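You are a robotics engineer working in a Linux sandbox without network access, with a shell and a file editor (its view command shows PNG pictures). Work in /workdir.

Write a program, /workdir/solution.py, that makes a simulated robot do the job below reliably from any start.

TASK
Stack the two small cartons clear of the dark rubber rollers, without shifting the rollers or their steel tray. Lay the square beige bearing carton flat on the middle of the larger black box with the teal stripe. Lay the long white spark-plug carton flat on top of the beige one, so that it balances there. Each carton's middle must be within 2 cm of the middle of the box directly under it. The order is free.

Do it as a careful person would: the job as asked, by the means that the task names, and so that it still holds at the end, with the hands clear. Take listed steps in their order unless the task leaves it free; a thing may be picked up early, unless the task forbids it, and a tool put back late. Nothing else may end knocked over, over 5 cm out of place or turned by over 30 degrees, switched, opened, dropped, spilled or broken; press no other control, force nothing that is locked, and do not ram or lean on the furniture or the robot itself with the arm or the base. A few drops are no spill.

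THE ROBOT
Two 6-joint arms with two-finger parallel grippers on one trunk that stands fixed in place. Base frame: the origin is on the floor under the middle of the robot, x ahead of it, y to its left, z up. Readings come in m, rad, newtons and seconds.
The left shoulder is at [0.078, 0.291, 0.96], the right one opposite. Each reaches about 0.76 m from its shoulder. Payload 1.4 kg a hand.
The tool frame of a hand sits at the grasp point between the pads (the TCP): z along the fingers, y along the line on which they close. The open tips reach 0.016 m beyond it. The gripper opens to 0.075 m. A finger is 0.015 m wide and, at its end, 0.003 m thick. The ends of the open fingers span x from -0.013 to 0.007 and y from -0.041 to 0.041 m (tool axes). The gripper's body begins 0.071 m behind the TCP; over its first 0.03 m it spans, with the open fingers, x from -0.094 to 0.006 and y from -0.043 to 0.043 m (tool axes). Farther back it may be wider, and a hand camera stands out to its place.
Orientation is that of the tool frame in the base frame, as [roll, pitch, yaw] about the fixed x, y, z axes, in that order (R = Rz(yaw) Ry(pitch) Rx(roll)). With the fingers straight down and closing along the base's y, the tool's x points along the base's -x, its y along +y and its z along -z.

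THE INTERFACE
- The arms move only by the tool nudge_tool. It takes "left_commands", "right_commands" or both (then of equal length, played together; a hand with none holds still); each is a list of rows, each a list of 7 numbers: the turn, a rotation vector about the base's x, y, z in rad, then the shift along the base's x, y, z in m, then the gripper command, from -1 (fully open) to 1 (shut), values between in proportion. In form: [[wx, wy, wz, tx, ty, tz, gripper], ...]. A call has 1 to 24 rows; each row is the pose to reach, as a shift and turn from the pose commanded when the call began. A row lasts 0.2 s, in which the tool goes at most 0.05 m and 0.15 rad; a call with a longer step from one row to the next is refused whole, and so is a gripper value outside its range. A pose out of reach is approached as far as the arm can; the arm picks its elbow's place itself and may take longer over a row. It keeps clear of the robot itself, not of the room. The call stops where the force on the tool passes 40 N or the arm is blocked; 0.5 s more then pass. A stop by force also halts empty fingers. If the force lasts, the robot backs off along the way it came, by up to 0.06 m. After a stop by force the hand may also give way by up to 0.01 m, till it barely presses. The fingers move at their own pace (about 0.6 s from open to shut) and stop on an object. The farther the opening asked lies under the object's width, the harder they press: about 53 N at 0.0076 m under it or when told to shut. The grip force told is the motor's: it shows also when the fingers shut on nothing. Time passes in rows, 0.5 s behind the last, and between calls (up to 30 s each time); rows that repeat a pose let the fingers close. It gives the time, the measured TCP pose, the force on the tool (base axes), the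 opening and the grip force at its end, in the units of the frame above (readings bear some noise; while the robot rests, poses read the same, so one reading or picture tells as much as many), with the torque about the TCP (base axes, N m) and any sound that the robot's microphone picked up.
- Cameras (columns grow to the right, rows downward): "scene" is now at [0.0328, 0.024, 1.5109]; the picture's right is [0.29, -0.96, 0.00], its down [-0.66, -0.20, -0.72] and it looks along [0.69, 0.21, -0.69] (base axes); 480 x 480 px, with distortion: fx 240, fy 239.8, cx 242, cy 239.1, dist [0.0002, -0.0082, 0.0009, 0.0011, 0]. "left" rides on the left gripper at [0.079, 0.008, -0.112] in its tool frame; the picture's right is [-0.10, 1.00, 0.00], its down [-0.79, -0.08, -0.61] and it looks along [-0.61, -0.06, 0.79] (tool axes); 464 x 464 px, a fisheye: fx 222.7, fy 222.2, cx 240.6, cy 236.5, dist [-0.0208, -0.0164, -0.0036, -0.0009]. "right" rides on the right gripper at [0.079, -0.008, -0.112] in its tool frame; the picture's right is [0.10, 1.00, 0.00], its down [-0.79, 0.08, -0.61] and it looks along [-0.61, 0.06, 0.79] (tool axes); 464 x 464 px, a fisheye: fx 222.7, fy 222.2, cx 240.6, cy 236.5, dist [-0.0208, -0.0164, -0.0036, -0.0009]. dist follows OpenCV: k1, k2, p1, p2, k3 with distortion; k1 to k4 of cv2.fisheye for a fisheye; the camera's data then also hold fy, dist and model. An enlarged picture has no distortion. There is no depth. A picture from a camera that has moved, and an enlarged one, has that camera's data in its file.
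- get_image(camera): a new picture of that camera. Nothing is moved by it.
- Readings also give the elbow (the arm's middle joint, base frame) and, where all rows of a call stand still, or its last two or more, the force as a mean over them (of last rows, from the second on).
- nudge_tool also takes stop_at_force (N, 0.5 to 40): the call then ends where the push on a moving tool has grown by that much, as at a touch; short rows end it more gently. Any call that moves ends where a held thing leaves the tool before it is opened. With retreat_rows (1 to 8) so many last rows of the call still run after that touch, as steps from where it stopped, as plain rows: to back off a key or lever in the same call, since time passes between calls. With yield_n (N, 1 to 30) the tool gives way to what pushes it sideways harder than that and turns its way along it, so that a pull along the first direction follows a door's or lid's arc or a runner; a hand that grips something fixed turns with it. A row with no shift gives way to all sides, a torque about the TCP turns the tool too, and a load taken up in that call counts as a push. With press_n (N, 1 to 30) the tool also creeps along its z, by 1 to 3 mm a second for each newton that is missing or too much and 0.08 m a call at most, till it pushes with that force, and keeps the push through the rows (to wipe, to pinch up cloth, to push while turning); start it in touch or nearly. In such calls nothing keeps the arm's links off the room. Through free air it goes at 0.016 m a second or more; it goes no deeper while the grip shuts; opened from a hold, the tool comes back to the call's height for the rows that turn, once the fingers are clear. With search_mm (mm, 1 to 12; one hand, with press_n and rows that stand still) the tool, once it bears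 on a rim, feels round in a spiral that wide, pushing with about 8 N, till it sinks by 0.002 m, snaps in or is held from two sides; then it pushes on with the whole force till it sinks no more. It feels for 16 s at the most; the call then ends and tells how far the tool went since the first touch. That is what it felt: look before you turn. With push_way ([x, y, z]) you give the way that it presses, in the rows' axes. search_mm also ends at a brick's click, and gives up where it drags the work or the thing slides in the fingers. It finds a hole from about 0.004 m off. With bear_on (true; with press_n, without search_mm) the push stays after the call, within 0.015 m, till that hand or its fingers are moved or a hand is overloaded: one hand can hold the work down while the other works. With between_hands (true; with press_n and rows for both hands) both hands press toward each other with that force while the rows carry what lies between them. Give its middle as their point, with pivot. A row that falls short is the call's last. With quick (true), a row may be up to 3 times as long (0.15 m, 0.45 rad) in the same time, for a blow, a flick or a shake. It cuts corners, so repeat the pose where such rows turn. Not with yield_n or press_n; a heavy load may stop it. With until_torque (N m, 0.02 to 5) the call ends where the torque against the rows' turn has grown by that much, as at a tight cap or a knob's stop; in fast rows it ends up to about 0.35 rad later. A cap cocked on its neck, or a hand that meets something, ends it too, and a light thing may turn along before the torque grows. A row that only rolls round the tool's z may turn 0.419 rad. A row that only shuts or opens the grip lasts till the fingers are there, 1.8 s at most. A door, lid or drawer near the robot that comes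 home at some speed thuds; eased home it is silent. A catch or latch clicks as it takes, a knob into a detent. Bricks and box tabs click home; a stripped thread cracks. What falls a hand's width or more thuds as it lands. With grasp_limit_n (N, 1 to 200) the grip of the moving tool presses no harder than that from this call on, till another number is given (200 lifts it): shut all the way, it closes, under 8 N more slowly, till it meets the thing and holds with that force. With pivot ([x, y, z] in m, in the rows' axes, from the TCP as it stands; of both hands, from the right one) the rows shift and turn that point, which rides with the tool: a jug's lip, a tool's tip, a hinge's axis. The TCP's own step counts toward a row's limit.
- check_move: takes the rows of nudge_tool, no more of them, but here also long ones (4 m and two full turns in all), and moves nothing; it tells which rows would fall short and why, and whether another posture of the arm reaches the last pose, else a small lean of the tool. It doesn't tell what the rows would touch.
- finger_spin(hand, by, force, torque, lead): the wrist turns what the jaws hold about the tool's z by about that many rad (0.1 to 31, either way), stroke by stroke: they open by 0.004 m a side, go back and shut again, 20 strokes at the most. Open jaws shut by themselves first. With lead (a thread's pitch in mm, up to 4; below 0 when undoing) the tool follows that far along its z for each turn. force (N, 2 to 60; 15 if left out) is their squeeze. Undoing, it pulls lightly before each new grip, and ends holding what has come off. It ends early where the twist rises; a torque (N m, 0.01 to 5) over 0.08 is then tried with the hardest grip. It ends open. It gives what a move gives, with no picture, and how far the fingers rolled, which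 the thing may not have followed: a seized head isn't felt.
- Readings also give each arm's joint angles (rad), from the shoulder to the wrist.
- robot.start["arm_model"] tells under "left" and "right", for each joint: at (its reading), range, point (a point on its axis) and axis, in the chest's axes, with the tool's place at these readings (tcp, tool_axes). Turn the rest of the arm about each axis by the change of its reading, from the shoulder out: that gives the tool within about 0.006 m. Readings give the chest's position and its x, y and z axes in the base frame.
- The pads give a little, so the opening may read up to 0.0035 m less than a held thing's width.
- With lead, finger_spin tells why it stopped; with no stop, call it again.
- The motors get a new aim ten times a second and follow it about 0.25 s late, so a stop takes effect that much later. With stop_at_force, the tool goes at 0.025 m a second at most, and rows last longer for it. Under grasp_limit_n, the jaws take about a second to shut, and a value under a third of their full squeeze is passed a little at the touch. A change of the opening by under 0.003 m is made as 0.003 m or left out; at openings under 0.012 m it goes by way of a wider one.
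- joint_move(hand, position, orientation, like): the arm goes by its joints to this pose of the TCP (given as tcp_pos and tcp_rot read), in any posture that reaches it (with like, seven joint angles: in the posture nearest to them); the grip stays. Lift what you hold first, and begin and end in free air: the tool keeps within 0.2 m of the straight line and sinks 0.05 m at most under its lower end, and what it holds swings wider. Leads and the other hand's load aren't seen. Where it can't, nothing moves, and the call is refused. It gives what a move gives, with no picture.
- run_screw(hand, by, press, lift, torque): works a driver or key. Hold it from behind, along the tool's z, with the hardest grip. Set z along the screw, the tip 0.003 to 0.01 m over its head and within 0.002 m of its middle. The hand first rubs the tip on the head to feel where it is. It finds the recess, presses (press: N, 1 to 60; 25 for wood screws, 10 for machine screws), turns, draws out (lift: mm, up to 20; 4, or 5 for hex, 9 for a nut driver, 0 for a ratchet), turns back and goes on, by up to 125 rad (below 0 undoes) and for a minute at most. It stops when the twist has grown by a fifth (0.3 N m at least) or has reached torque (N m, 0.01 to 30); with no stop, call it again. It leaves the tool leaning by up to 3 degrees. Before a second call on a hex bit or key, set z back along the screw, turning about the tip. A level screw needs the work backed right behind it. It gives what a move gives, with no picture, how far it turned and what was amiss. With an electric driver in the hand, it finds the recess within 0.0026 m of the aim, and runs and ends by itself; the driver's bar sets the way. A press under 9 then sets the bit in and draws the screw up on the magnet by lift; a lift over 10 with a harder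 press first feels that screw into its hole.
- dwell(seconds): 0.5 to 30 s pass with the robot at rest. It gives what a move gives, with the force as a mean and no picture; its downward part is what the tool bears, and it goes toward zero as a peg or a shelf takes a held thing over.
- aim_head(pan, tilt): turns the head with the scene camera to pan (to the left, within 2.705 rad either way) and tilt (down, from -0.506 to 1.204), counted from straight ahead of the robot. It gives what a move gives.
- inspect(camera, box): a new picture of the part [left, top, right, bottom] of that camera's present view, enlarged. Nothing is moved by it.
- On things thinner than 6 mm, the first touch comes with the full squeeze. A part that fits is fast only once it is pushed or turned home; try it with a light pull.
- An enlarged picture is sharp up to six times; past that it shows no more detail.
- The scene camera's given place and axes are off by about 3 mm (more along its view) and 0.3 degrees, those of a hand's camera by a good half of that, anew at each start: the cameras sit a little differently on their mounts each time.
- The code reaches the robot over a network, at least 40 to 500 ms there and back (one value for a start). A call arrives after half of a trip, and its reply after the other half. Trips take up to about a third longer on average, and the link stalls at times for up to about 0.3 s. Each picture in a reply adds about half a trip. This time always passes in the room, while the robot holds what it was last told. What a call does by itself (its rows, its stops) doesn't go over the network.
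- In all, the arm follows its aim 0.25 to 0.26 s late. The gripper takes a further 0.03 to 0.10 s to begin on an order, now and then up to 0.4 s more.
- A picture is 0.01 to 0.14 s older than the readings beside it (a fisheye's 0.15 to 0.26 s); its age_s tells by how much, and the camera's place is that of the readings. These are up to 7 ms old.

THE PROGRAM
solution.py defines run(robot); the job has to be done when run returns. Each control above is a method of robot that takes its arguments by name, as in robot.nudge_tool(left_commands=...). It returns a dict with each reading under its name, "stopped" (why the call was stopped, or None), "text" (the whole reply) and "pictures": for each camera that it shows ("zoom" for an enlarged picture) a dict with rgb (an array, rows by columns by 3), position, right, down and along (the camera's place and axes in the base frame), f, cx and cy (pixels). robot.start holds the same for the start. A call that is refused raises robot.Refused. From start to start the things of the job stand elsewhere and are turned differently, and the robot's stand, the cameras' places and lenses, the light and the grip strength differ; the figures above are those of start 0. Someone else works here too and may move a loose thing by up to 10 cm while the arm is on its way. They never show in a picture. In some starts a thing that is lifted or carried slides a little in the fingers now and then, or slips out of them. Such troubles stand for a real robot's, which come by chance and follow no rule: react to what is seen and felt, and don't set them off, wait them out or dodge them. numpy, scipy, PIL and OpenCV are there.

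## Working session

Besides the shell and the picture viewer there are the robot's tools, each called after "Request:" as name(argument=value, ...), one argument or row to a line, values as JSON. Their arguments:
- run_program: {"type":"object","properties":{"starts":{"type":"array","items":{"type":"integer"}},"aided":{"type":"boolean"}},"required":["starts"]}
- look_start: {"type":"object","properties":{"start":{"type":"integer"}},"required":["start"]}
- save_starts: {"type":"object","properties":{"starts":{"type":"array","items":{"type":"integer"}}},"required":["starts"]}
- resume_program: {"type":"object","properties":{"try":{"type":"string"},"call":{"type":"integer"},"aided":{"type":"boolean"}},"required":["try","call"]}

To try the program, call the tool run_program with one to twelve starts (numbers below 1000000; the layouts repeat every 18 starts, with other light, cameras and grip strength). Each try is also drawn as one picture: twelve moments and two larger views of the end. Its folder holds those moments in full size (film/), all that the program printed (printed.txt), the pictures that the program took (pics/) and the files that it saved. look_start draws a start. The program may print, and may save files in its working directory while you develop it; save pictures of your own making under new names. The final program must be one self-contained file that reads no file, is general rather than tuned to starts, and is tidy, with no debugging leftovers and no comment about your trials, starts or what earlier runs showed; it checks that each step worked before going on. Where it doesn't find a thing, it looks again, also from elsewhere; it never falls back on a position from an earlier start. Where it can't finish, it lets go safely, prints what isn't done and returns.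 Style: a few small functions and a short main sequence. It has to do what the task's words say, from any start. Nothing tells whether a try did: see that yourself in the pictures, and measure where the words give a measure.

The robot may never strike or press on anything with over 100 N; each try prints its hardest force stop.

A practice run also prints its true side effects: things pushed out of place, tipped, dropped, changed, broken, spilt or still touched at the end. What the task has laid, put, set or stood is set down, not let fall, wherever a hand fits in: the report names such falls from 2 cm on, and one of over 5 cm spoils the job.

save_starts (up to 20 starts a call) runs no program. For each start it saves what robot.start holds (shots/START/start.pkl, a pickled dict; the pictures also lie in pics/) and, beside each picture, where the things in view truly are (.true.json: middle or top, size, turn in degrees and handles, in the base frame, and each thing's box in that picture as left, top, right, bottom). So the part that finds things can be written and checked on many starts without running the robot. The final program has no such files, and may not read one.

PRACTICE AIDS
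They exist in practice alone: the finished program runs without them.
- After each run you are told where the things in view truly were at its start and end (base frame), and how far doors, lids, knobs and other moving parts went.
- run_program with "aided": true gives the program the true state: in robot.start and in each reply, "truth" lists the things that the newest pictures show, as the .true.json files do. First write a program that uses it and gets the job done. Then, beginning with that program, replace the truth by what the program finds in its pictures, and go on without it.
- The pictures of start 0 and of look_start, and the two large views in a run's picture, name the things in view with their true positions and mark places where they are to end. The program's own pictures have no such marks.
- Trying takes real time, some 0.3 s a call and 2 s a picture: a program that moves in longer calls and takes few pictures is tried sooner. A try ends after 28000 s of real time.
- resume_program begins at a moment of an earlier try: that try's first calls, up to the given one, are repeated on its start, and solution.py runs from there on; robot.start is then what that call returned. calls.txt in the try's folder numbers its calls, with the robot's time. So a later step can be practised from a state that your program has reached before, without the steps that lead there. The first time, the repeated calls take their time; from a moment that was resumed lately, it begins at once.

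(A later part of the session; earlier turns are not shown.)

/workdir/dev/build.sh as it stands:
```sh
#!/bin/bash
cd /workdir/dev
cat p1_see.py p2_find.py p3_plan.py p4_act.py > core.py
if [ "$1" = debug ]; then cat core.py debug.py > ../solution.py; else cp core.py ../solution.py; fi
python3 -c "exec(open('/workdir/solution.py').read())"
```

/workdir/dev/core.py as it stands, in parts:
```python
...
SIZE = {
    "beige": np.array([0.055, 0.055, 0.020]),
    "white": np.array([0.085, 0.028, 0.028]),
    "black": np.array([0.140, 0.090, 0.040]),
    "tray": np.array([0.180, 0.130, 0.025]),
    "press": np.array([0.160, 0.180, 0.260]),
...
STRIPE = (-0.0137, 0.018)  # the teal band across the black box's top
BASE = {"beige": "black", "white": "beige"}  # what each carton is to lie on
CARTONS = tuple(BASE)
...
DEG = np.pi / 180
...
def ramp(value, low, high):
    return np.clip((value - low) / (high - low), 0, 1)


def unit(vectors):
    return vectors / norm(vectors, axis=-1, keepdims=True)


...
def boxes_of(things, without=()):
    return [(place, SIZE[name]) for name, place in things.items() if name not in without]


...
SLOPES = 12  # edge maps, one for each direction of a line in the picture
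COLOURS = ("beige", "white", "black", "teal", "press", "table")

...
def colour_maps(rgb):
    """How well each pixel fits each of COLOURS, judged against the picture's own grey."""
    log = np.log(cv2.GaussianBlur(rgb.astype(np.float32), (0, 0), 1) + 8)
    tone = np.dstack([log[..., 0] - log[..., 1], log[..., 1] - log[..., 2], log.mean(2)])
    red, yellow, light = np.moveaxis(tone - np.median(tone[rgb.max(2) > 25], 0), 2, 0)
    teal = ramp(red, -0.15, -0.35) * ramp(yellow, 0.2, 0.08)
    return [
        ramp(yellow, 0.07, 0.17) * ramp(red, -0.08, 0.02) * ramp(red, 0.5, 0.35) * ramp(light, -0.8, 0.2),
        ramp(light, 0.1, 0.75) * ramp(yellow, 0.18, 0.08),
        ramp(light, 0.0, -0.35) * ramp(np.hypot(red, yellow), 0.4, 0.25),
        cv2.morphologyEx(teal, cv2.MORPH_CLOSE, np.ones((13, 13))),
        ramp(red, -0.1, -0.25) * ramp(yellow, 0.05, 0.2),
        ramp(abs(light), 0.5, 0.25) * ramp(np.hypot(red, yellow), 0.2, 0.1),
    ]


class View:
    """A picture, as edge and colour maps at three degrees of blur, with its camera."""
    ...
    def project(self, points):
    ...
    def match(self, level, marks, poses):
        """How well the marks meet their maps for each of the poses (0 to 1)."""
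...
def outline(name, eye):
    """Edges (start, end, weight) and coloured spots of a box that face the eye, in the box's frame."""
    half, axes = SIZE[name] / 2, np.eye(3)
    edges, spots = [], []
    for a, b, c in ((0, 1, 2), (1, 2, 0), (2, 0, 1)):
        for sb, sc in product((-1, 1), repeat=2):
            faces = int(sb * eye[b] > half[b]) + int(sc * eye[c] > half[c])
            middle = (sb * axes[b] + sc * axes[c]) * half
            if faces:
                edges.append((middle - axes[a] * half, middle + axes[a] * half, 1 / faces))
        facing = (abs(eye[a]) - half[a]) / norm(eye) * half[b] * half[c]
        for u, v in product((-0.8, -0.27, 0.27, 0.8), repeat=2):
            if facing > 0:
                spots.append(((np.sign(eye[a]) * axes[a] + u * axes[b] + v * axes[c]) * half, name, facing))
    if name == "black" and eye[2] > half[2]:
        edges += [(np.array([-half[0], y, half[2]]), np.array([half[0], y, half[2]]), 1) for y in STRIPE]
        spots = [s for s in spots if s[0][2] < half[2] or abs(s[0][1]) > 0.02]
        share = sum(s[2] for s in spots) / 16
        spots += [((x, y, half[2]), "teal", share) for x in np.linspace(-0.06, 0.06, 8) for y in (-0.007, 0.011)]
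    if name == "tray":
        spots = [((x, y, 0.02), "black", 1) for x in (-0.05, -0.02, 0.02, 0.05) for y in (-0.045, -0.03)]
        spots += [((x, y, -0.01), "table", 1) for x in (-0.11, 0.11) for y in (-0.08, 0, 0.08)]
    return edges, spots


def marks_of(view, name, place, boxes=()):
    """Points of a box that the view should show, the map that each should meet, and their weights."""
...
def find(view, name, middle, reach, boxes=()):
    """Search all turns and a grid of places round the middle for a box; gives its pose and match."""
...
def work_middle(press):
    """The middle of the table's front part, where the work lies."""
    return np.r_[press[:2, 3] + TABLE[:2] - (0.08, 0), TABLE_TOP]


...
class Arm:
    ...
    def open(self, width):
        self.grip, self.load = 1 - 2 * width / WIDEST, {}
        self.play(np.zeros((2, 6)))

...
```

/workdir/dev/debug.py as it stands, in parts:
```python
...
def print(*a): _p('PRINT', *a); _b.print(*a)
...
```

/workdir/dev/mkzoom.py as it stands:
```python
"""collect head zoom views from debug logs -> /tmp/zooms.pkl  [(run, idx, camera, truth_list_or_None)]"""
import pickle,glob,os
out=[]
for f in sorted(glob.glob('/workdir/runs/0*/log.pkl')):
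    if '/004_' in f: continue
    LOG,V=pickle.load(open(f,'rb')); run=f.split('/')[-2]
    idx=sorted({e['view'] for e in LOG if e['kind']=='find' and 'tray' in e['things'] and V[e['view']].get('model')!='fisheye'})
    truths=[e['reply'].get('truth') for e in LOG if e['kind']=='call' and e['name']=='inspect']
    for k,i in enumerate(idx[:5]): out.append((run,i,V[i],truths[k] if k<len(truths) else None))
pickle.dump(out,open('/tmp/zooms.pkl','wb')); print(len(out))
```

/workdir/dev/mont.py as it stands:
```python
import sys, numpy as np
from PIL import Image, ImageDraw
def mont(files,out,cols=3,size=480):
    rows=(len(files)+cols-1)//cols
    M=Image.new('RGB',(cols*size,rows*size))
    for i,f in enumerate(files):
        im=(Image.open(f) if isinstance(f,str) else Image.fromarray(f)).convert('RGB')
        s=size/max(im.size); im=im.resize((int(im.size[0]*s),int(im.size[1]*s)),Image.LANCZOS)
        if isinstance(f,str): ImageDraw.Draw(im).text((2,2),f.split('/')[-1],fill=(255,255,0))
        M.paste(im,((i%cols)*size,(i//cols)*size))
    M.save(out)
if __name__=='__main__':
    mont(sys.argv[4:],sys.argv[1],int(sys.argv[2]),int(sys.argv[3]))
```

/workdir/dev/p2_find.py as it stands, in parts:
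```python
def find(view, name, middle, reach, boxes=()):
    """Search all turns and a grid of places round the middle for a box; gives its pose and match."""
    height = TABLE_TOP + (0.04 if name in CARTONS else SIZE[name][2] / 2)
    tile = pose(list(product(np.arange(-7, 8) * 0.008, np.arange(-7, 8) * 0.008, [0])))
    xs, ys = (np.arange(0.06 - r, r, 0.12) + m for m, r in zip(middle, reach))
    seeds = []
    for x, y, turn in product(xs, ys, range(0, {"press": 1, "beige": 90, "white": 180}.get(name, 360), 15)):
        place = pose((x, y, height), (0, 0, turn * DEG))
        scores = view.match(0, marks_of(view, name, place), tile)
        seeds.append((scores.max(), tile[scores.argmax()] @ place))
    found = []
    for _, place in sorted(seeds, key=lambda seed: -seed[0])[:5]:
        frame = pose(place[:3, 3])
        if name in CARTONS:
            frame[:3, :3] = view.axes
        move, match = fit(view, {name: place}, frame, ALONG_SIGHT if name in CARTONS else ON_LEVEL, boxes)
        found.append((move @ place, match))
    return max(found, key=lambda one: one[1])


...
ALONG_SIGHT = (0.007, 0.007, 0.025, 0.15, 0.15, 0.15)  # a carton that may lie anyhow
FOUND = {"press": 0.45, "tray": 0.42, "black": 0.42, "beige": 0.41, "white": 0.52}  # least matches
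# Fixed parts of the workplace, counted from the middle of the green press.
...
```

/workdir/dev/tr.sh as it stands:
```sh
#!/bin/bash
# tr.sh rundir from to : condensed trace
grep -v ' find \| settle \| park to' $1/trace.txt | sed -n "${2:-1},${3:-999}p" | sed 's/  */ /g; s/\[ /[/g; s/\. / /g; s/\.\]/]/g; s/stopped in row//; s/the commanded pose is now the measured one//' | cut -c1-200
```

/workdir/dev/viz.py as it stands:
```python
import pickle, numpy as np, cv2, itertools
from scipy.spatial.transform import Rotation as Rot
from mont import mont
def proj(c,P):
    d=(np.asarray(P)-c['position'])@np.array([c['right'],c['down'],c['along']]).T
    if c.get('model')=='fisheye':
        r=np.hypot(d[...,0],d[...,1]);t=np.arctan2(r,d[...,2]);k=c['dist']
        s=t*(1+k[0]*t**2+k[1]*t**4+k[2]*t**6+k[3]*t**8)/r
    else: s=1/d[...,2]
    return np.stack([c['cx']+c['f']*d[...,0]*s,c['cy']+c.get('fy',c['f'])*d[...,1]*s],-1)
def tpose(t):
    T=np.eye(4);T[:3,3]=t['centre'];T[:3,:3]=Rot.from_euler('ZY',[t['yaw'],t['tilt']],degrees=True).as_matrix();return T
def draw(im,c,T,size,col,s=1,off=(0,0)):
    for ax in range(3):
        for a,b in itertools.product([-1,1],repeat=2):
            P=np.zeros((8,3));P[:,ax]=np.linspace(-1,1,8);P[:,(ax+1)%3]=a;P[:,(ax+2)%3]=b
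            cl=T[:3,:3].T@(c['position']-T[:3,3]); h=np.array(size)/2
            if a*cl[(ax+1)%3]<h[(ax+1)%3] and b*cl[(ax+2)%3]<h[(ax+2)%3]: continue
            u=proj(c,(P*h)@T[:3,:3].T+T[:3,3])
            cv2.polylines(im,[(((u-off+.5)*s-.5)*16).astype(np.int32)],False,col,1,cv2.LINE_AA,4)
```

View /tmp/m.png

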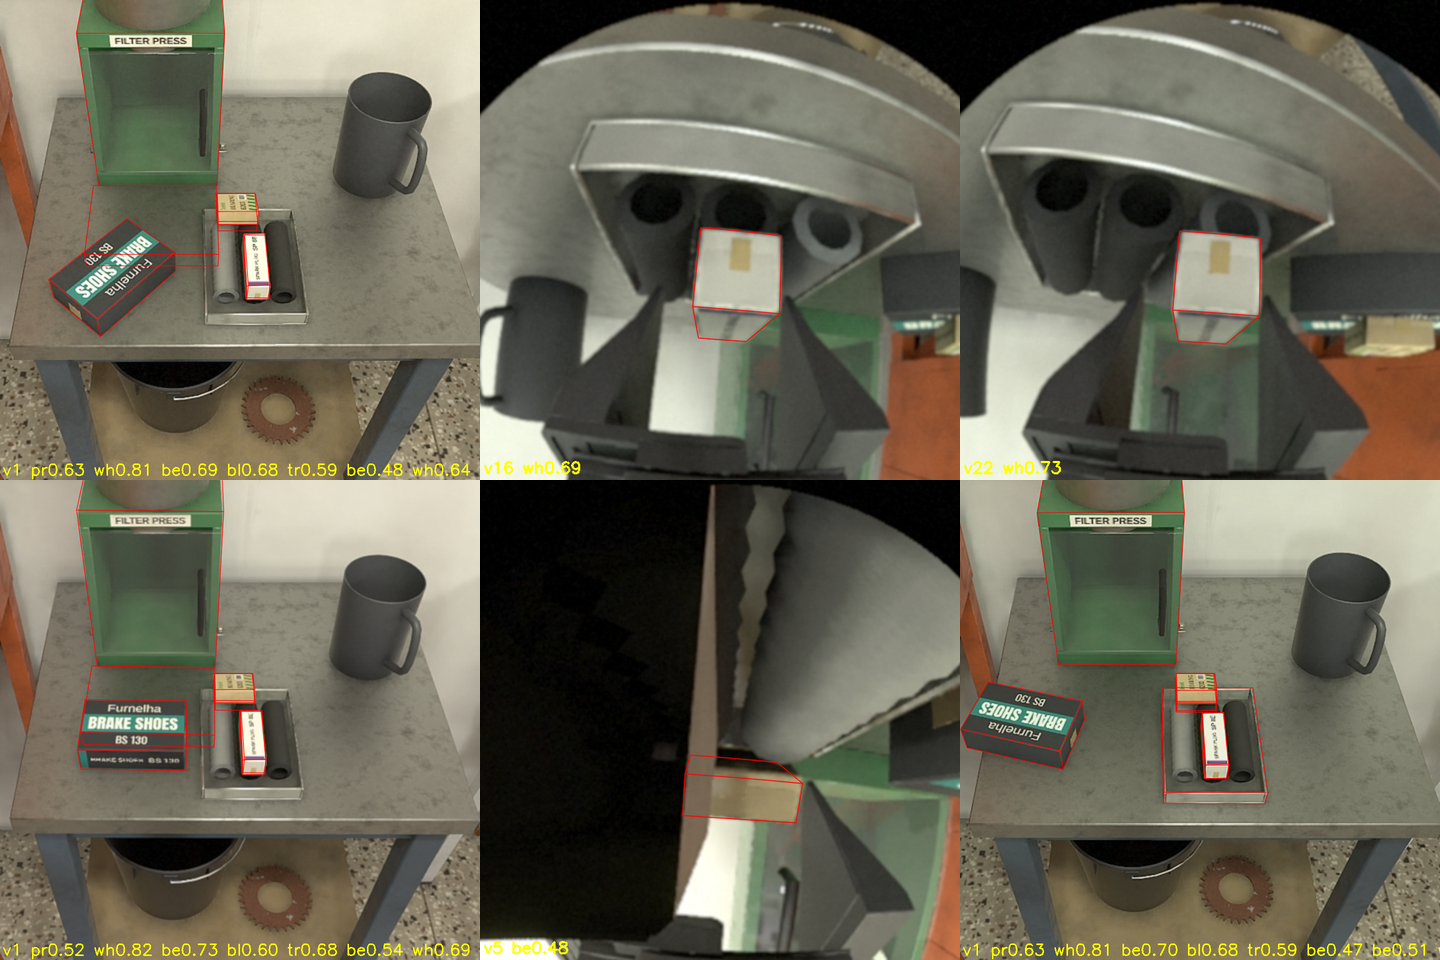

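```bash
cd /workdir/dev; sed -i "s#if '/004_' in f: continue#if int(f.split('/')[-2][:3])<6: continue#" mkzoom.py; python3 mkzoom.py; python3 - <<'E'
import pickle,cv2,numpy as np,sys
sys.path.insert(0,'/workdir/dev')
from core import *
from mont import mont
Z=pickle.load(open('/tmp/zooms.pkl','rb')); ims=[]
for run,i,c,t in Z:
    if not t: continue
    tr=[x for x in t if 'tray' in x['name']][0]; v=View(c); u=v.project(np.array(tr['centre'])).astype(int)
    ims.append(cv2.resize(c['rgb'][u[1]-80:u[1]+80,u[0]-80:u[0]+80],None,fx=2.4,fy=2.4,interpolation=cv2.INTER_CUBIC))
print(len(ims)); mont(ims[::4][:8],'/tmp/m.png',4,384); print([x for x in Z[0][3] if 'tray' in x['name'] or 'grip' in x['name']])
E
```

```text
30Traceback (most recent call last):
  File "<stdin>", line 8, in <module>
IndexError: list index out of range
```

View /tmp/m.png

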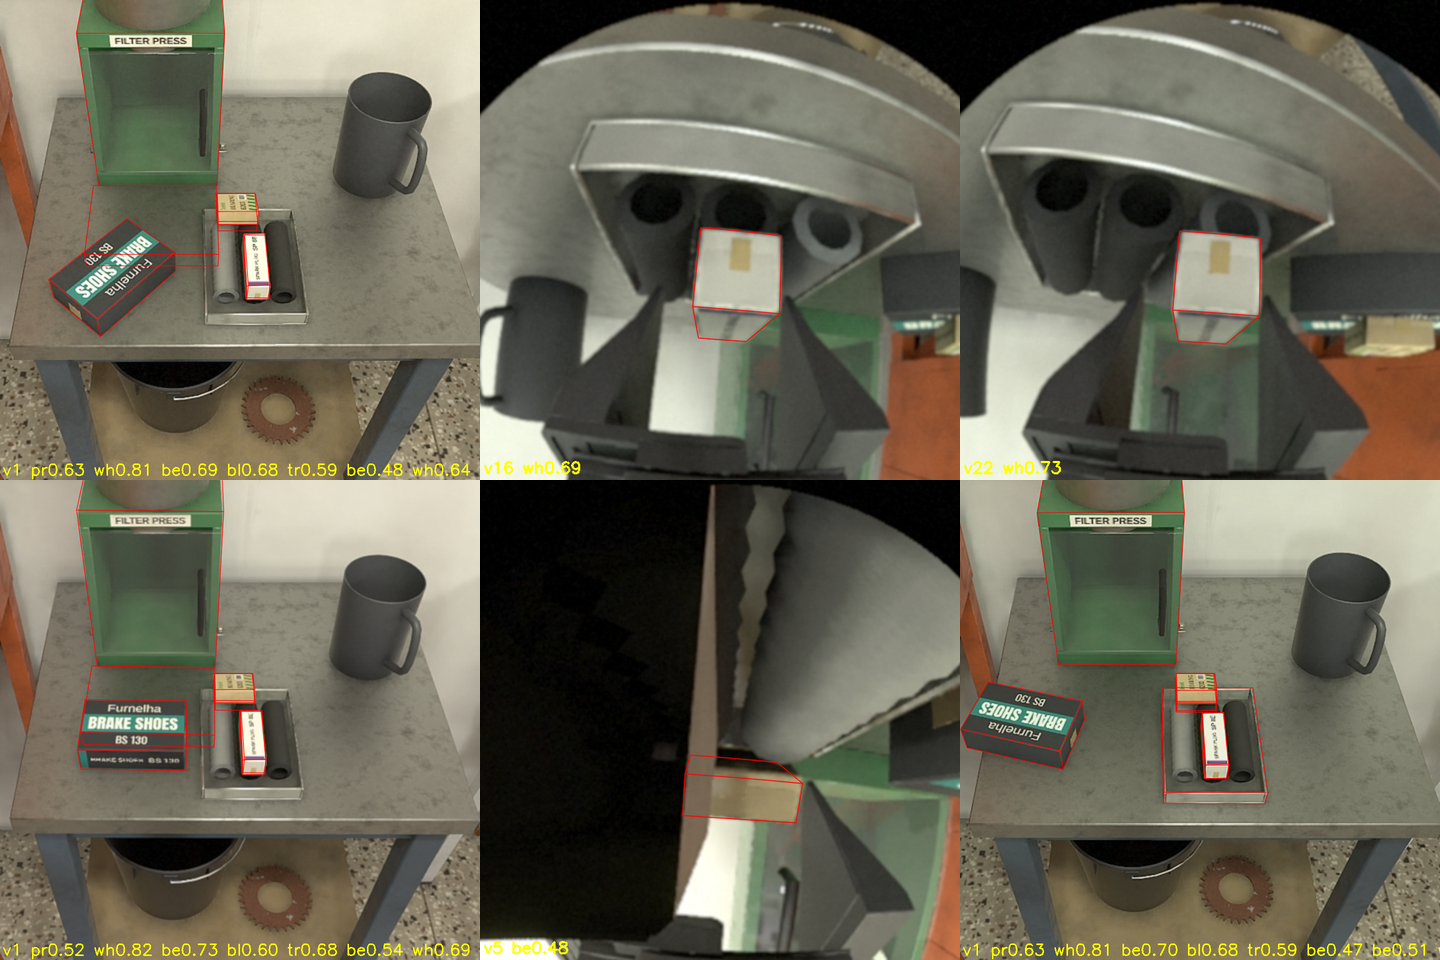

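```bash
cd /workdir/dev; rm /tmp/m.png; python3 - <<'E'
import pickle,cv2,numpy as np,sys
sys.path.insert(0,'/workdir/dev')
from core import *
from mont import mont
Z=pickle.load(open('/tmp/zooms.pkl','rb')); ims=[]; out=[]
for run,i,c,t in Z:
    v=View(c); press,m=find(v,'press',(.83,.08),(.12,.12)); tr=press[:3,3]+(-.239,-.131,-.1175)
    seen={}
    for n in ('white','beige','black'): seen[n]=find(v,n,work_middle(press),(0.18,0.3),boxes_of(seen))[0]
    out.append((run,i,c,press,tr,seen))
    u=v.project(tr).astype(int)
    ims.append(cv2.resize(c['rgb'][u[1]-80:u[1]+80,u[0]-80:u[0]+80],None,fx=2.4,fy=2.4,interpolation=cv2.INTER_CUBIC))
pickle.dump(out,open('/tmp/tray.pkl','wb'))
print(len(ims)); mont(ims[::4][:8],'/tmp/m.png',4,384)
E
```

```text
30
```

View /tmp/m.png

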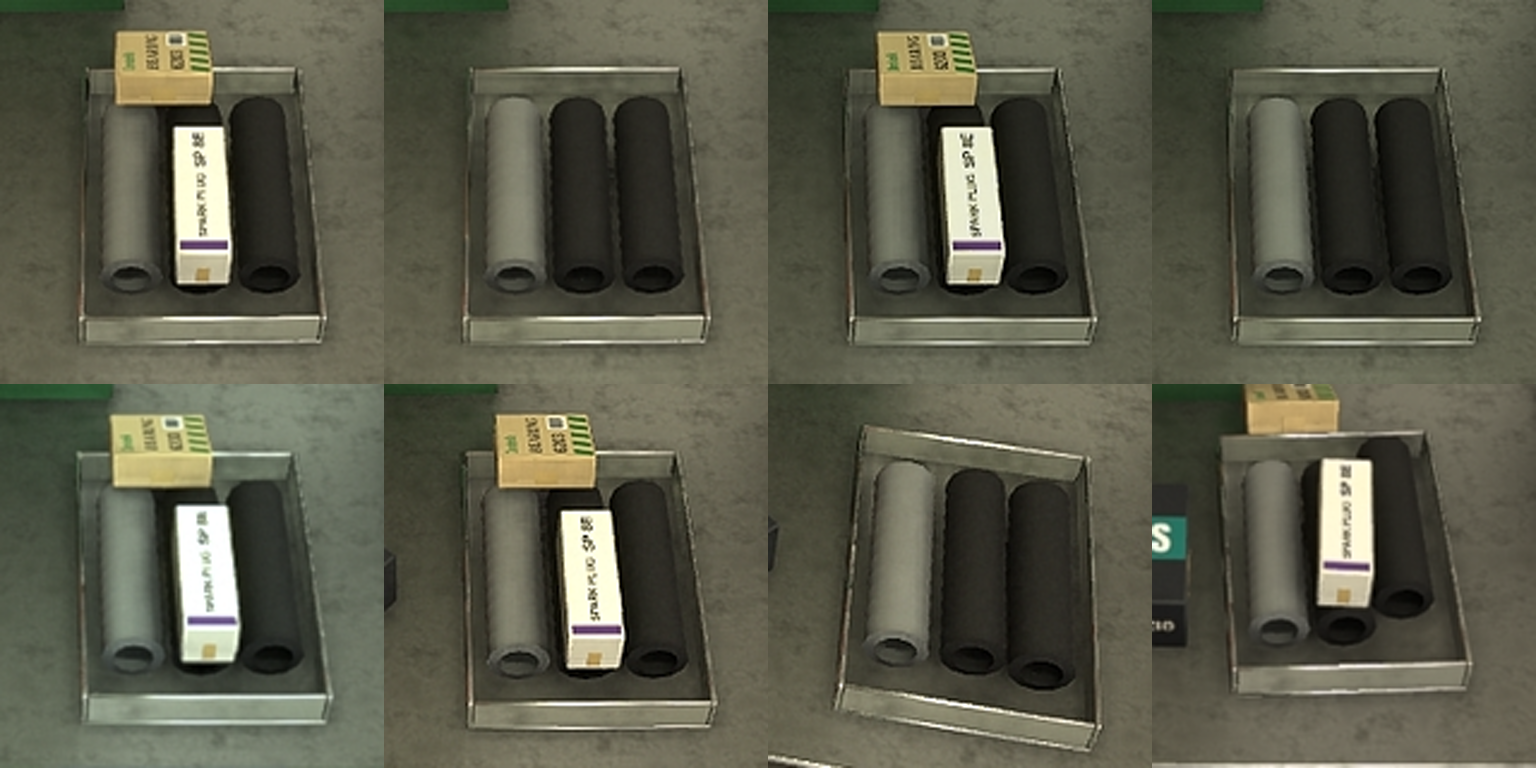

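```bash
cd /workdir/dev; python3 - <<'E'
s=open('p1_see.py').read()
s=s.replace('''        spots = [((x, y, 0.02), "black", 1) for x in (-0.05, -0.02, 0.02, 0.05) for y in (-0.045, -0.03)]
        spots += [((x, y, -0.01), "table", 1) for x in (-0.11, 0.11) for y in (-0.08, 0, 0.08)]
''','''        spots = [((x, y, 0.02), "rubber", 1) for x in (-0.04, -0.015, 0.015, 0.04) for y in (-0.043, -0.03, 0)]
        spots += [((x, y, 0.02), "table", 1) for x, y in product((-0.11, -0.03, 0.03), (0.037,))]
        for middle, side in product(ROLLER_MIDDLES, (-1, 1)):
            rim = middle + side * ROLLER_RADIUS * unit(np.cross(axes[0], eye - middle))
            edges.append((rim - 0.06 * axes[0], rim + 0.06 * axes[0], 0.6))
''')
s=s.replace('''"teal", "press", "table")''','''"teal", "press", "table", "rubber")''')
s=s.replace('''ramp(np.hypot(red, yellow), 0.2, 0.1),
''','''ramp(np.hypot(red, yellow), 0.2, 0.1),
        ramp(light, -0.35, -0.65) * ramp(np.hypot(red, yellow), 0.25, 0.15),
''')
s=s.replace('''BASE = {''','''ROLLER_MIDDLES, ROLLER_RADIUS = np.array([(0, y, 0.007) for y in (-0.037, 0, 0.037)]), 0.0165  # in the tray
BASE = {''')
open('p1_see.py','w').write(s)
E
./build.sh debug; cat > /tmp/d.py <<'E'
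import pickle,cv2,numpy as np,sys
sys.path.insert(0,'/workdir/dev')
from core import *
import core
np.set_printoptions(precision=2,suppress=True,linewidth=200)
Z=pickle.load(open('/tmp/tray.pkl','rb'))
_f=core.fit; R=[]
def f(view,things,*a,**k):
    m,s=_f(view,things,*a,**k); R.append((m@list(things.values())[0],s)); return m,s
core.fit=f
for mode in (('black',),()):
  T,F=[],[]
  for run,i,c,press,tr,seen in Z:
    v=View(c); R.clear(); boxes=boxes_of(seen,mode)
    find(v,'tray',work_middle(press),(.18,.3),boxes)
    T.append(max([s for P,s in R if norm(P[:2,3]-tr[:2])<.012],default=0))
    find(v,'tray',work_middle(press)+(0,.2,0),(.18,.12),boxes); find(v,'tray',work_middle(press)+(0,-.2,0),(.18,.12),boxes)
    F.append(max([s for P,s in R if norm(P[:2,3]-tr[:2])>.012],default=0))
  print(mode,'\n',np.array(T),'\n',np.array(F))
E
python3 /tmp/d.py
```

```text
('black',) 
 [0.55 0.54 0.57 0.56 0.56 0.54 0.55 0.61 0.57 0.55 0.55 0.56 0.56 0.57 0.56 0.62 0.53 0.55 0.55 0.56 0.55 0.51 0.54 0.57 0.54 0.52 0.5  0.5  0.   0.  ] 
 [0.43 0.42 0.49 0.49 0.49 0.42 0.43 0.54 0.43 0.39 0.5  0.5  0.5  0.38 0.38 0.52 0.37 0.49 0.47 0.47 0.37 0.37 0.49 0.5  0.5  0.44 0.45 0.5  0.48 0.49]
() 
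 [0.55 0.54 0.57 0.56 0.56 0.54 0.55 0.61 0.57 0.55 0.55 0.56 0.56 0.57 0.56 0.62 0.53 0.55 0.55 0.56 0.55 0.52 0.54 0.57 0.54 0.52 0.5  0.5  0.   0.  ] 
 [0.43 0.42 0.49 0.49 0.49 0.37 0.43 0.54 0.43 0.38 0.5  0.5  0.5  0.39 0.38 0.52 0.4  0.49 0.47 0.47 0.37 0.37 0.49 0.5  0.5  0.44 0.44 0.43 0.48 0.49]
```

```bash
cd /workdir/dev; cat > /tmp/d.py <<'E'
import pickle,cv2,numpy as np,sys
sys.path.insert(0,'/workdir/dev')
from core import *
import core
np.set_printoptions(precision=0,suppress=True,linewidth=200)
Z=pickle.load(open('/tmp/tray.pkl','rb'))
_f=core.fit; R=[]
def f(view,things,*a,**k):
    m,s=_f(view,things,*a,**k); R.append((m@list(things.values())[0],s)); return m,s
core.fit=f
def parts(v,P,boxes):
    pts,lay,w=marks_of(v,'tray',P,boxes); e=lay<SLOPES
    return [round(float(v.match(2,(pts,lay,w*m/(w@m)),np.eye(4)[None])[0]),2) for m in (e,~e)]
for run,i,c,press,tr,seen in Z[::2]:
    v=View(c); R.clear(); boxes=boxes_of(seen,['black'])
    for dy in (0,.2,-.2): find(v,'tray',work_middle(press)+(0,dy,0),(.18,.12 if dy else .3),boxes)
    t=max([r for r in R if norm(r[0][:2,3]-tr[:2])<.025],key=lambda r:r[1]); fa=max([r for r in R if norm(r[0][:2,3]-t[0][:2,3])>.006],key=lambda r:r[1])
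    print(run,i,*[f'{(P[:2,3]-tr[:2])*1000} {np.arctan2(P[1,0],P[0,0])/DEG:.0f} {s:.2f} {parts(v,P,boxes)} |' for P,s in (t,fa)])
E
python3 /tmp/d.py
```

```text
006_start0 1 [-1.  2.] -1 0.55 [0.39, 0.96] | [ -1. -38.] -180 0.43 [0.27, 0.99] |
006_start0 20 [-2. -0.] 0 0.57 [0.41, 0.92] | [ -1. -44.] -179 0.49 [0.29, 0.98] |
006_start0 32 [-2.  0.] 1 0.56 [0.41, 0.91] | [ -1. -44.] -179 0.49 [0.29, 0.97] |
007_start1 10 [-3.  1.] -0 0.55 [0.42, 0.95] | [-34. -48.] 180 0.43 [0.25, 0.91] |
007_start2 1 [-3.  0.] -0 0.57 [0.43, 0.95] | [ -3. -43.] 180 0.43 [0.27, 0.99] |
007_start2 21 [-3.  1.] -0 0.55 [0.41, 0.88] | [ -3. -43.] -180 0.50 [0.3, 0.97] |
007_start2 40 [-3.  1.] -0 0.56 [0.41, 0.89] | [ -3. -43.] -180 0.50 [0.29, 0.98] |
007_start22 11 [-3.  1.] 0 0.56 [0.42, 0.95] | [ 156. -213.] -180 0.38 [0.15, 0.91] |
007_start3 1 [-2. -0.] -0 0.53 [0.44, 0.79] | [-35. -46.] -179 0.37 [0.24, 0.85] |
007_start3 21 [-2.  0.] 0 0.55 [0.46, 0.78] | [ -2. -44.] -180 0.47 [0.3, 0.87] |
007_start47 1 [-2. -1.] -1 0.55 [0.39, 0.96] | [ 160. -215.] 176 0.37 [0.15, 0.88] |
007_start47 18 [ 2. -4.] -0 0.54 [0.36, 0.98] | [  2. -46.] 180 0.49 [0.26, 0.99] |
007_start47 26 [ 1. -5.] 1 0.54 [0.4, 0.9] | [  2. -50.] -179 0.50 [0.31, 0.95] |
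007_start60 7 [2. 2.] -1 0.50 [0.35, 0.95] | [-56. 158.] 90 0.45 [0.33, 0.73] |
007_start60 21 [19.  2.] 1 0.48 [0.33, 0.94] | [10.  7.] -2 0.47 [0.3, 0.96] |
```

```bash
cd /workdir/dev; python3 - <<'E'
s=open('p1_see.py').read()
s=s.replace('''        spots += [((x, y, 0.02), "table", 1) for x, y in product((-0.11, -0.03, 0.03), (0.037,))]
''','''        spots += [(half * np.roll((side, along), k).tolist().__add__([1]), "steel", 0.6)
                  for k in (0, 1) for side in (-0.99, 0.99) for along in np.linspace(-0.9, 0.9, 8)]
''')
s=s.replace('''"table", "rubber")''','''"table", "rubber", "steel")''')
s=s.replace('''ramp(np.hypot(red, yellow), 0.25, 0.15),
''','''ramp(np.hypot(red, yellow), 0.25, 0.15),
        ramp(cv2.morphologyEx(light, cv2.MORPH_TOPHAT, np.ones((7, 7))), 0.05, 0.2),
''')
open('p1_see.py','w').write(s)
E
./build.sh debug; python3 /tmp/d.py
```

```text
006_start0 1 [-2.  1.] 1 0.38 [0.34, 0.48] | [ 193. -206.] 168 0.26 [0.21, 0.37] |
006_start0 20 [-2. -0.] 0 0.46 [0.4, 0.59] | [ -1. -44.] -179 0.36 [0.28, 0.54] |
006_start0 32 [-2. -0.] 0 0.46 [0.4, 0.59] | [ -2. -44.] -179 0.37 [0.28, 0.57] |
007_start1 10 [-3.  1.] -0 0.47 [0.42, 0.59] | [-34. -78.] 180 0.29 [0.28, 0.32] |
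007_start2 1 [-3.  0.] -0 0.45 [0.42, 0.52] | [ 194. -209.] 164 0.26 [0.21, 0.36] |
007_start2 21 [-5.  0.] -1 0.44 [0.35, 0.66] | [ -3. -44.] -179 0.34 [0.28, 0.48] |
007_start2 40 [-5.  0.] -1 0.45 [0.35, 0.67] | [ -3. -44.] -179 0.34 [0.28, 0.49] |
007_start22 11 [-3.  1.] -0 0.45 [0.42, 0.54] | [ 193. -207.] 167 0.26 [0.22, 0.35] |
007_start3 1 [-3. -0.] -0 0.45 [0.4, 0.55] | [ 208. -212.] 165 0.27 [0.25, 0.32] |
007_start3 21 [-3. -0.] -0 0.48 [0.43, 0.62] | [ -3. -46.] -180 0.34 [0.27, 0.5] |
007_start47 1 [-2. -2.] -1 0.44 [0.39, 0.58] | [ 195. -208.] 164 0.26 [0.21, 0.36] |
007_start47 18 [ 2. -4.] -0 0.45 [0.36, 0.64] | [ 201. -210.] 164 0.25 [0.21, 0.34] |
007_start47 26 [ 1. -5.] 0 0.46 [0.39, 0.61] | [  2. -50.] -179 0.36 [0.3, 0.5] |
007_start60 7 [-1.  2.] -1 0.40 [0.34, 0.57] | [-56. 155.] 90 0.33 [0.3, 0.38] |
007_start60 21 [18.  2.] 1 0.38 [0.32, 0.53] | [-55. 154.] 90 0.31 [0.29, 0.37] |
```

```bash
cd /workdir/dev; python3 - <<'E'
s=open('p1_see.py').read()
s=s.replace('''        spots += [(half * np.roll((side, along), k).tolist().__add__([1]), "steel", 0.6)
                  for k in (0, 1) for side in (-0.99, 0.99) for along in np.linspace(-0.9, 0.9, 8)]
''','''        spots += [((x, y, -half[2]), "table", 1) for x in (-0.11, 0.12) for y in (-0.08, 0, 0.08)]
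''')
s=s.replace('''"table", "rubber", "steel")''','''"table", "rubber")''')
s=s.replace('''        ramp(cv2.morphologyEx(light, cv2.MORPH_TOPHAT, np.ones((7, 7))), 0.05, 0.2),
''','')
open('p1_see.py','w').write(s)
s=open('p2_find.py').read()
s=s.replace('''range(0, {"press": 1, "beige": 90, "white": 180}.get(name, 360), 15)):''','''range(*TURNS[name], 15)):''')
s=s.replace('''FOUND = {''','''TURNS = {"press": (0, 1), "tray": (-45, 46), "black": (0, 360), "beige": (0, 90), "white": (0, 180)}  # degrees
FOUND = {''')
open('p2_find.py','w').write(s)
E
./build.sh debug; python3 /tmp/d.py; ./tr.sh ../runs/007_start2 | grep -n "WORLD\|STEP" | cut -c1-170; ./tr.sh ../runs/007_start2 | grep -B14 -A1 "WORLD" | sed -n '19,36p'; grep "find\|settle" ../runs/007_start2/trace.txt | sed -n 17,30p
```

```text
006_start0 1 [-1.  2.] -1 0.53 [0.39, 0.92] | [ 155. -160.] -25 0.35 [0.12, 0.89] |
006_start0 20 [-2. -0.] 0 0.57 [0.41, 0.95] | [ 158. -161.] -25 0.35 [0.12, 0.88] |
006_start0 32 [-2. -0.] 0 0.57 [0.41, 0.94] | [ 158. -161.] -25 0.34 [0.11, 0.88] |
007_start1 10 [-3.  1.] -0 0.56 [0.42, 0.95] | [ 142. -154.] 43 0.33 [0.09, 0.9] |
007_start2 1 [-3.  0.] -0 0.57 [0.43, 0.95] | [ 196. -198.] -26 0.34 [0.16, 0.76] |
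007_start2 21 [-3.  1.] -0 0.58 [0.41, 0.96] | [ 137. -146.] 37 0.34 [0.09, 0.93] |
007_start2 40 [-3.  1.] -0 0.58 [0.41, 0.97] | [ 201. -188.] -27 0.34 [0.16, 0.74] |
007_start22 11 [-3.  1.] 0 0.56 [0.42, 0.93] | [ 156. -161.] -26 0.34 [0.11, 0.89] |
007_start3 1 [-2. -0.] 0 0.54 [0.44, 0.82] | [ 157. -165.] -26 0.36 [0.14, 0.87] |
007_start3 21 [-2. -0.] 0 0.59 [0.46, 0.89] | [ 158. -165.] -26 0.36 [0.14, 0.87] |
007_start47 1 [-1. -1.] -0 0.54 [0.39, 0.94] | [ 139. -146.] 37 0.34 [0.09, 0.93] |
007_start47 18 [ 2. -4.] -0 0.56 [0.36, 0.97] | [-22. 156.] -42 0.35 [0.19, 0.73] |
007_start47 26 [ 1. -5.] 1 0.56 [0.4, 0.92] | [ 157. -166.] -27 0.36 [0.15, 0.85] |
007_start60 7 [2. 2.] -1 0.49 [0.35, 0.93] | [-26.   3.] -1 0.48 [0.32, 0.92] |
007_start60 21 [19.  2.] 1 0.47 [0.33, 0.92] | [10.  7.] -2 0.45 [0.3, 0.86] |
1:WORLD press [818.2 37.8 930 ] 0 tray [576 -93.6 812.5] 0 black [601.9 160.6 820 ] 0 beige [650 -75.6 841.1] 21 white [542.4 -92.6 850 ] 0
2:STEP ('right', 'beige', array([601.9, 160.6, 840 ])) black left err [0 0 0] [0 0 0] right err [0 0 0] [0 0 0]
44:WORLD press [818.1 37.9 930 ] 0 tray [576 -93.6 812.5] 0 black [601.6 160.7 820 ] 0 beige [599.6 162 850 ] 0 white [542.4 -92.6 850 ] 0
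45:STEP ('left', 'white', array([599.6, 162 , 860 ])) beige left err [0 0 0] [0 0 0] right err [12.6 -9.7 8.3] [1.3 2.3 1.6]
81:WORLD press [818.2 37.7 930 ] 0 tray [576 -93.6 812.5] 0 black [601.6 160.7 820 ] 0 beige [612 183.9 857.2] 22 white [594.1 163.6 882.6] 12
82:STEP ('left', 'white', array([508.9, 50.4, 800 ])) table left err [5.1 -1 6.2] [-2.5 0.3 5.9] right err [12.6 -9.7 8.3] [1.3 2.3 1.6]
118:WORLD press [818.2 37.9 930 ] 0 tray [576 -93.6 812.5] 0 black [601.6 160.7 820 ] 0 beige [599.6 162 850 ] 0 white [511 50.7 814 ] 0
119:STEP ('left', 'white', array([599.6, 162 , 860 ])) beige left err [-2.3 4.3 8.3] [-3.1 0.7 5.5] right err [12.6 -9.7 8.3] [1.3 2.3 1.6]
155:WORLD press [818.2 37.8 930 ] 0 tray [576 -93.6 812.5] 0 black [601.9 160.7 820 ] 0 beige [600.1 162.2 850 ] 0 white [596.3 163.4 874 ] 0
STEP ('left', 'white', array([599.6, 162 , 860 ])) beige left err [0 0 0] [0 0 0] right err [12.6 -9.7 8.3] [1.3 2.3 1.6]
--
 102s #70 l lay to [579.4 162.2 923.2] hd -1 tl 47 x1 off [-0.6 -0.2 -0.1] 0.4 w 27.5 F [4.8 -2.6 -1.7]
 truth beari [594 164 850] 41/0 brake [596 163 820] 75/0 spark [579 163 912] -2/1
 v18 check_hold white 0.61 d [1 -0.7 3 ] [0.7 4.9 0.5]
 v18 locate all 0.48 d [-0.4 -0.7 -1.3] [-0.6 0.4 0.4]
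 v18 locate beige 0.55 d [-1.6 1.6 1.4] [0.8 0.8 -1 ]
 105s #73 l lay to [585.3 162.7 903.9] hd 0 tl 52 x2 off [-1.3 0.7 3.8] 0.5 w 27.5 F [-4.1 1.3 0.1]
 truth beari [594 164 850] 41/0 brake [596 163 820] 75/0 spark [586 166 899] -1/5
 v19 check_hold white 0.63 d [-0.2 0.1 1.9] [-0.4 1.5 -0.3]
 v19 locate all 0.48 d [0.3 -1.8 -1.2] [-0.8 0.2 1.3]
 v19 locate beige 0.53 d [-0.6 0.6 1.6] [0.4 0.4 -0.8]
 109s #76 l lay to [590 162.6 891.8] hd -0 tl 53 x2 off [0.6 -0.3 -0.3] 0.1 w 27.5 F [-3.1 0.8 0.3]
 STOPPED  4 (left hand): the force on the tool changed by as much as was asked; the commanded pose now lies on the row's line, as far along as the tool got
 sink [1.2 0.5 -0.2] F [-3.1 0.8 0.3] [0.2 0.2 0 ]
 113s #79 l lay to [574.3 162.8 941.3] hd -0 tl 54 x1 off [0.1 0.6 -7.2] 0.4 w 55.7 F [1 0.9 -2.1]
WORLD press [818.2 37.7 930 ] 0 tray [576 -93.6 812.5] 0 black [601.6 160.7 820 ] 0 beige [612 183.9 857.2] 22 white [594.1 163.6 882.6] 12
STEP ('left', 'white', array([508.9, 50.4, 800 ])) table left err [5.1 -1 6.2] [-2.5 0.3 5.9] right err [12.6 -9.7 8.3] [1.3 2.3 1.6]
    v12 settle white 0.72 d [-1.1 -5.6  0. ] [0.  0.  0.7]
    v20 find press 0.60 [818.8  38.4 930. ] [-0.7  0.   0. ]
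    v21 find press 0.63 [818.2  37.7 930. ] [0.1 0.  0. ]
    v21 find white 0.63 [620.5 171.3 853.5] [ 0.3 -0.3 12.1]
    v21 find beige 0.42 [638.3 192.2 828.2] [ 5.7 18.4 13. ]
    v21 find black 0.56 [601.6 160.7 820. ] [74.5  0.   0. ]
    v21 find tray 0.56 [576.  -93.6 812.5] [-0.4  0.   0. ]
    v21 settle beige 0.26 d [-9.7 29.6 -0. ] [ 0.   0.  -2.6]
    v30 find press 0.60 [818.3  38.5 930. ] [-0.5  0.   0. ]
    v31 find press 0.63 [818.2  37.9 930. ] [0.3 0.  0. ]
    v31 find white 0.72 [509.   50.5 816.8] [160.4  -2.5  -0.2]
    v31 find beige 0.57 [606.  163.9 843. ] [40.8 -0.7 -1.3]
    v31 find black 0.62 [601.6 160.7 820. ] [74.5  0.   0. ]
    v31 find tray 0.56 [576.  -93.6 812.5] [-0.3  0.   0. ]
```

```bash
cd /workdir/dev; cat > stackview.py <<'E'
import sys
from viz import *
import core
ims=[]
for a in sys.argv[1:]:
    run,i=a.split(':'); i=int(i); LOG,V=pickle.load(open(f'/workdir/runs/{run}/log.pkl','rb')); c=V[i]
    f={list(e['things'])[0]:list(e['things'].values())[0] for e in LOG if e['kind']=='find' and e['view']==i}
    k=max(j for j,e in enumerate(LOG) if e.get('view')==i); w=[e['world'] for e in LOG[k:] if e['kind']=='world'][:1]
    u=proj(c,f['white'][:3,3]); off=(max(int(u[0])-50,0),int(u[1])-45)
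    for src in ({},w[0] if w else f):
        im=cv2.resize(c['rgb'][off[1]:off[1]+100,off[0]:off[0]+100],None,fx=4,fy=4,interpolation=cv2.INTER_CUBIC)
        for n in src:
            if n in ('white','beige'): draw(im,c,src[n],core.SIZE[n],(255,0,0),4,off)
        ims.append(im)
mont(ims,'/tmp/m.png',4,340)
E
for r in 1 2 3 22; do echo $r $(grep "find white" ../runs/007_start$r/trace.txt | tail -1); done; python3 stackview.py 007_start2:21 007_start2:40 007_start1:20 007_start22:20
```

```text
1 v19 find white 0.66 [620.3 187. 874.1] [-9.3 1.3 0. ]
2 v40 find white 0.78 [600.6 164.9 869. ] [10.3 1. 3.8]
3 v30 find white 0.69 [583.5 159.2 877.5] [39.8 1.5 -0.7]
22 v20 find white 0.66 [587.3 175.9 876.8] [-9.1 1.3 0. ]Traceback (most recent call last):
  File "/workdir/dev/stackview.py", line 6, in <module>
    run,i=a.split(':'); i=int(i); LOG,V=pickle.load(open(f'/workdir/runs/{run}/log.pkl','rb')); c=V[i]
                                                                                                  ~^^^
IndexError: list index out of range
```

```bash
cd /workdir/dev; rm -f /tmp/m.png; python3 stackview.py 007_start2:21 007_start2:40 007_start1:19 007_start3:30
```

```text
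(no output)
```

View /tmp/m.png

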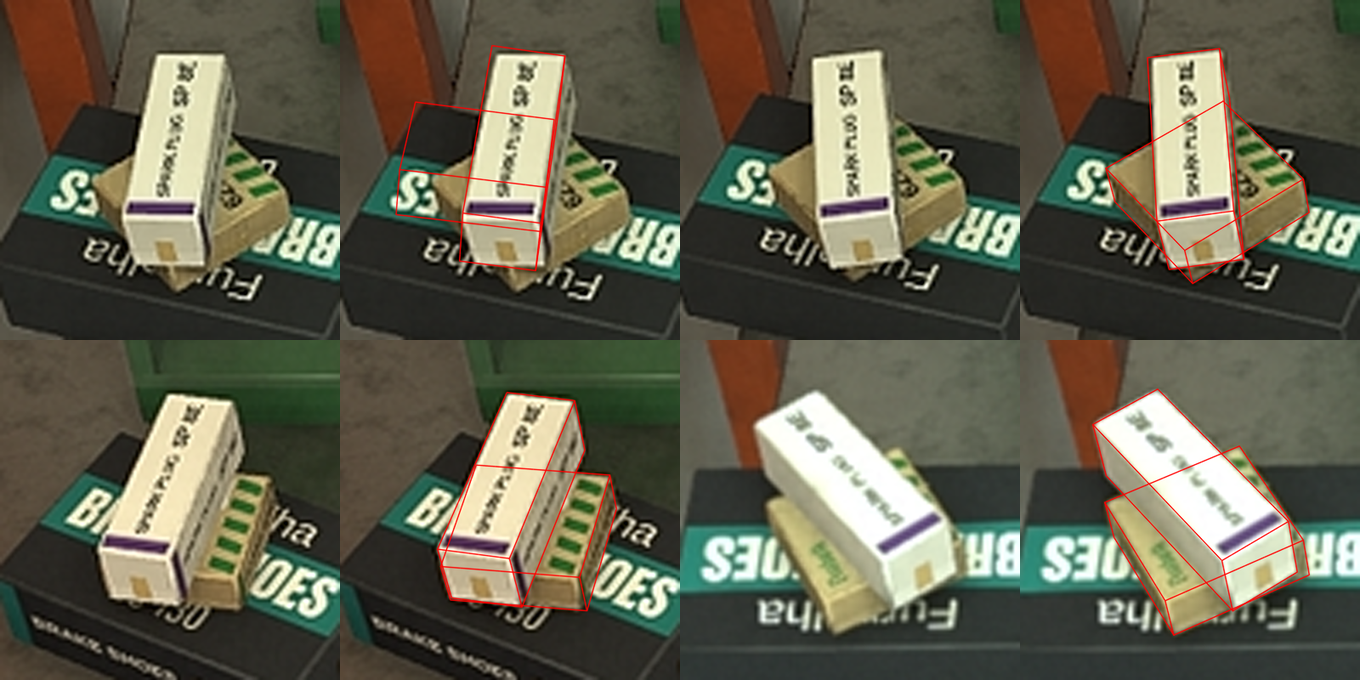

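```bash
cd /workdir
python3 - <<'E'
import pickle,numpy as np
LOG,V=pickle.load(open('runs/007_start47/log.pkl','rb'))
np.set_printoptions(precision=4,suppress=True,linewidth=200)
for e in LOG:
    if e['kind']=='call' and e['n'] in (67,68,91,92):
        print(e['n'],len(e['args']['right_commands']),np.array(e['args']['right_commands'][-1]),e['reply']['clock'],e['reply']['right_tcp_pos'],e['reply']['right_width'],e['reply']['right_grasp_force'])
    if e['kind']=='call' and e['n']==92: rows=e['args']['right_commands']
open('solution.py','w').write(f'''
import numpy as np
def run(robot):
    last=np.array({rows[-1]!r})
    for k in range(9):
        r=robot.get_image(camera="right")
        print(k,[(np.round(np.array(t["centre"])*1000),t["yaw"],t["tilt"]) for t in r["truth"] if t["name"][:5]=="spark"])
        step=[*(last[:6]/9),1.0]
        r=robot.nudge_tool(right_commands=[step])
        print(np.round(r["right_tcp_pos"],3),r["right_width"],r["right_grasp_force"],r["stopped"],r["clock"])
''')
E
```

```text
67 3 [ 0.0187 -0.0323 -0.0044  0.002   0.0036  0.0162  1.    ] 94.2 [0.5217, -0.0983, 0.9074] 0.0275 12.5
68 10 [ 0.006  -0.014   0.5996  0.01    0.175   0.0265  1.    ] 96.6 [0.5319, 0.0022, 0.9398] 0.0 26.4
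91 2 [ 0.0069 -0.0112 -0.0049 -0.0012  0.0004  0.0119  1.    ] 131.2 [0.5181, -0.066, 0.9059] 0.0275 13.6
92 9 [ 0.008  -0.0312  0.379   0.015   0.1437  0.0277  1.    ] 134.2 [0.5351, 0.0768, 0.95] 0.0109 0.0
```

Request:
resume_program(
  try="007_start47",
  call=91,
  aided=true,
)

```text
start 47: the program ran to its end; ended at 143 s after 18 calls; force stops 0; side effects: spark plug box was dropped, not set down; picture: runs/008_start47/film.png
truly, at the start (base frame, m): bearing box middle [0.643, -0.072, 0.842], turned 0.0 degrees; brake shoe box middle [0.546, 0.092, 0.82], turned 138.0 degrees; spark plug box middle [0.537, -0.09, 0.85], turned 0.0 degrees; blast air valve middle [0.338, 0.38, 0.935], turned to -0.0 degrees (shut 0.0, open 90.0); handlebar grip middle [0.57, -0.127, 0.819], turned 0.0 degrees; handlebar grip middle [0.57, -0.09, 0.819], turned 0.0 degrees; steel parts tray middle [0.57, -0.09, 0.812], turned 0.0 degrees; handlebar grip middle [0.57, -0.053, 0.819], turned 0.0 degrees; filter press door middle [0.724, 0.037, 0.934], turned to 0.0 degrees (shut 0.0, open 110.0)
truly, at the end (base frame, m): bearing box middle [0.546, 0.09, 0.85], turned 31.0 degrees; brake shoe box middle [0.546, 0.092, 0.82], turned 138.0 degrees; spark plug box middle [0.566, -0.008, 0.826], turned -8.0 degrees; handlebar grip middle [0.573, -0.055, 0.819], turned 1.0 degrees; blast air valve middle [0.338, 0.38, 0.935], turned to -0.0 degrees (shut 0.0, open 90.0); filter press door middle [0.724, 0.037, 0.934], turned to 0.0 degrees (shut 0.0, open 110.0); handlebar grip middle [0.576, -0.094, 0.819], turned 1.0 degrees; steel parts tray middle [0.574, -0.092, 0.812], turned 0.0 degrees; handlebar grip middle [0.574, -0.129, 0.819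], turned 0.0 degrees; filter press key middle [0.726, 0.04, 1.13], slid to -0.0 (shut 0.0, open 0.004); filter press ram middle [0.81, 0.04, 1.057], slid to 0.0 (shut 0.0, open 0.155); drain jug middle [0.729, -0.288, 0.875], turned -160.0 degrees
truly, parts that move: blast air valve turns from 0 (shut) to 90 (open) degrees: -0 at the start, -0 to -0 on the way, -0 at the end; filter press door turns from 0 (shut) to 110 (open) degrees: 0 at the start, 0 to 0 on the way, 0 at the end; filter press key slides from 0 (shut) to 4 (open) mm: -0 at the start, -0 to -0 on the way, -0 at the end; filter press ram slides from 0 (shut) to 155 (open) mm: 0 at the start, 0 to 0 on the way, 0 at the end; waste oil bucket handle turns from 93 (shut) to -93 (open) degrees: 93 at the start, 93 to 93 on the way, 93 at the end
0 [(array([520., -68., 891.]), 18.0, 1)]
[ 0.52  -0.052  0.918] 0.0275 14.1 None 132.3
1 [(array([521., -54., 904.]), 19.0, 0)]
[ 0.52  -0.036  0.923] 0.0275 14.0 None 133.4
2 [(array([522., -39., 909.]), 22.0, 1)]
[ 0.523 -0.02   0.926] 0.0275 13.7 None 134.5
3 [(array([525., -22., 912.]), 24.0, 1)]
[ 0.526 -0.005  0.93 ] 0.0275 13.3 None 135.6
4 [(array([527.,  -8., 915.]), 26.0, 1)]
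[0.527 0.012 0.932] 0.0275 13.3 None 136.7
5 [(array([529.,   9., 917.]), 29.0, 1)]
[0.529 0.028 0.935] 0.0275 14.0 None 137.7
6 [(array([531.,  25., 919.]), 31.0, 2)]
[0.532 0.045 0.941] 0.0 11.6 stopped in row 1 (right hand): the held thing left the tool; the commanded pose is now the measured one 140.7
7 [(array([566.,  -8., 826.]), -8.0, 136)]
[0.535 0.06  0.95 ] 0.0 11.9 None 141.8
8 [(array([566.,  -8., 826.]), -8.0, 136)]
[0.536 0.077 0.952] 0.0 12.2 None 142.9
```

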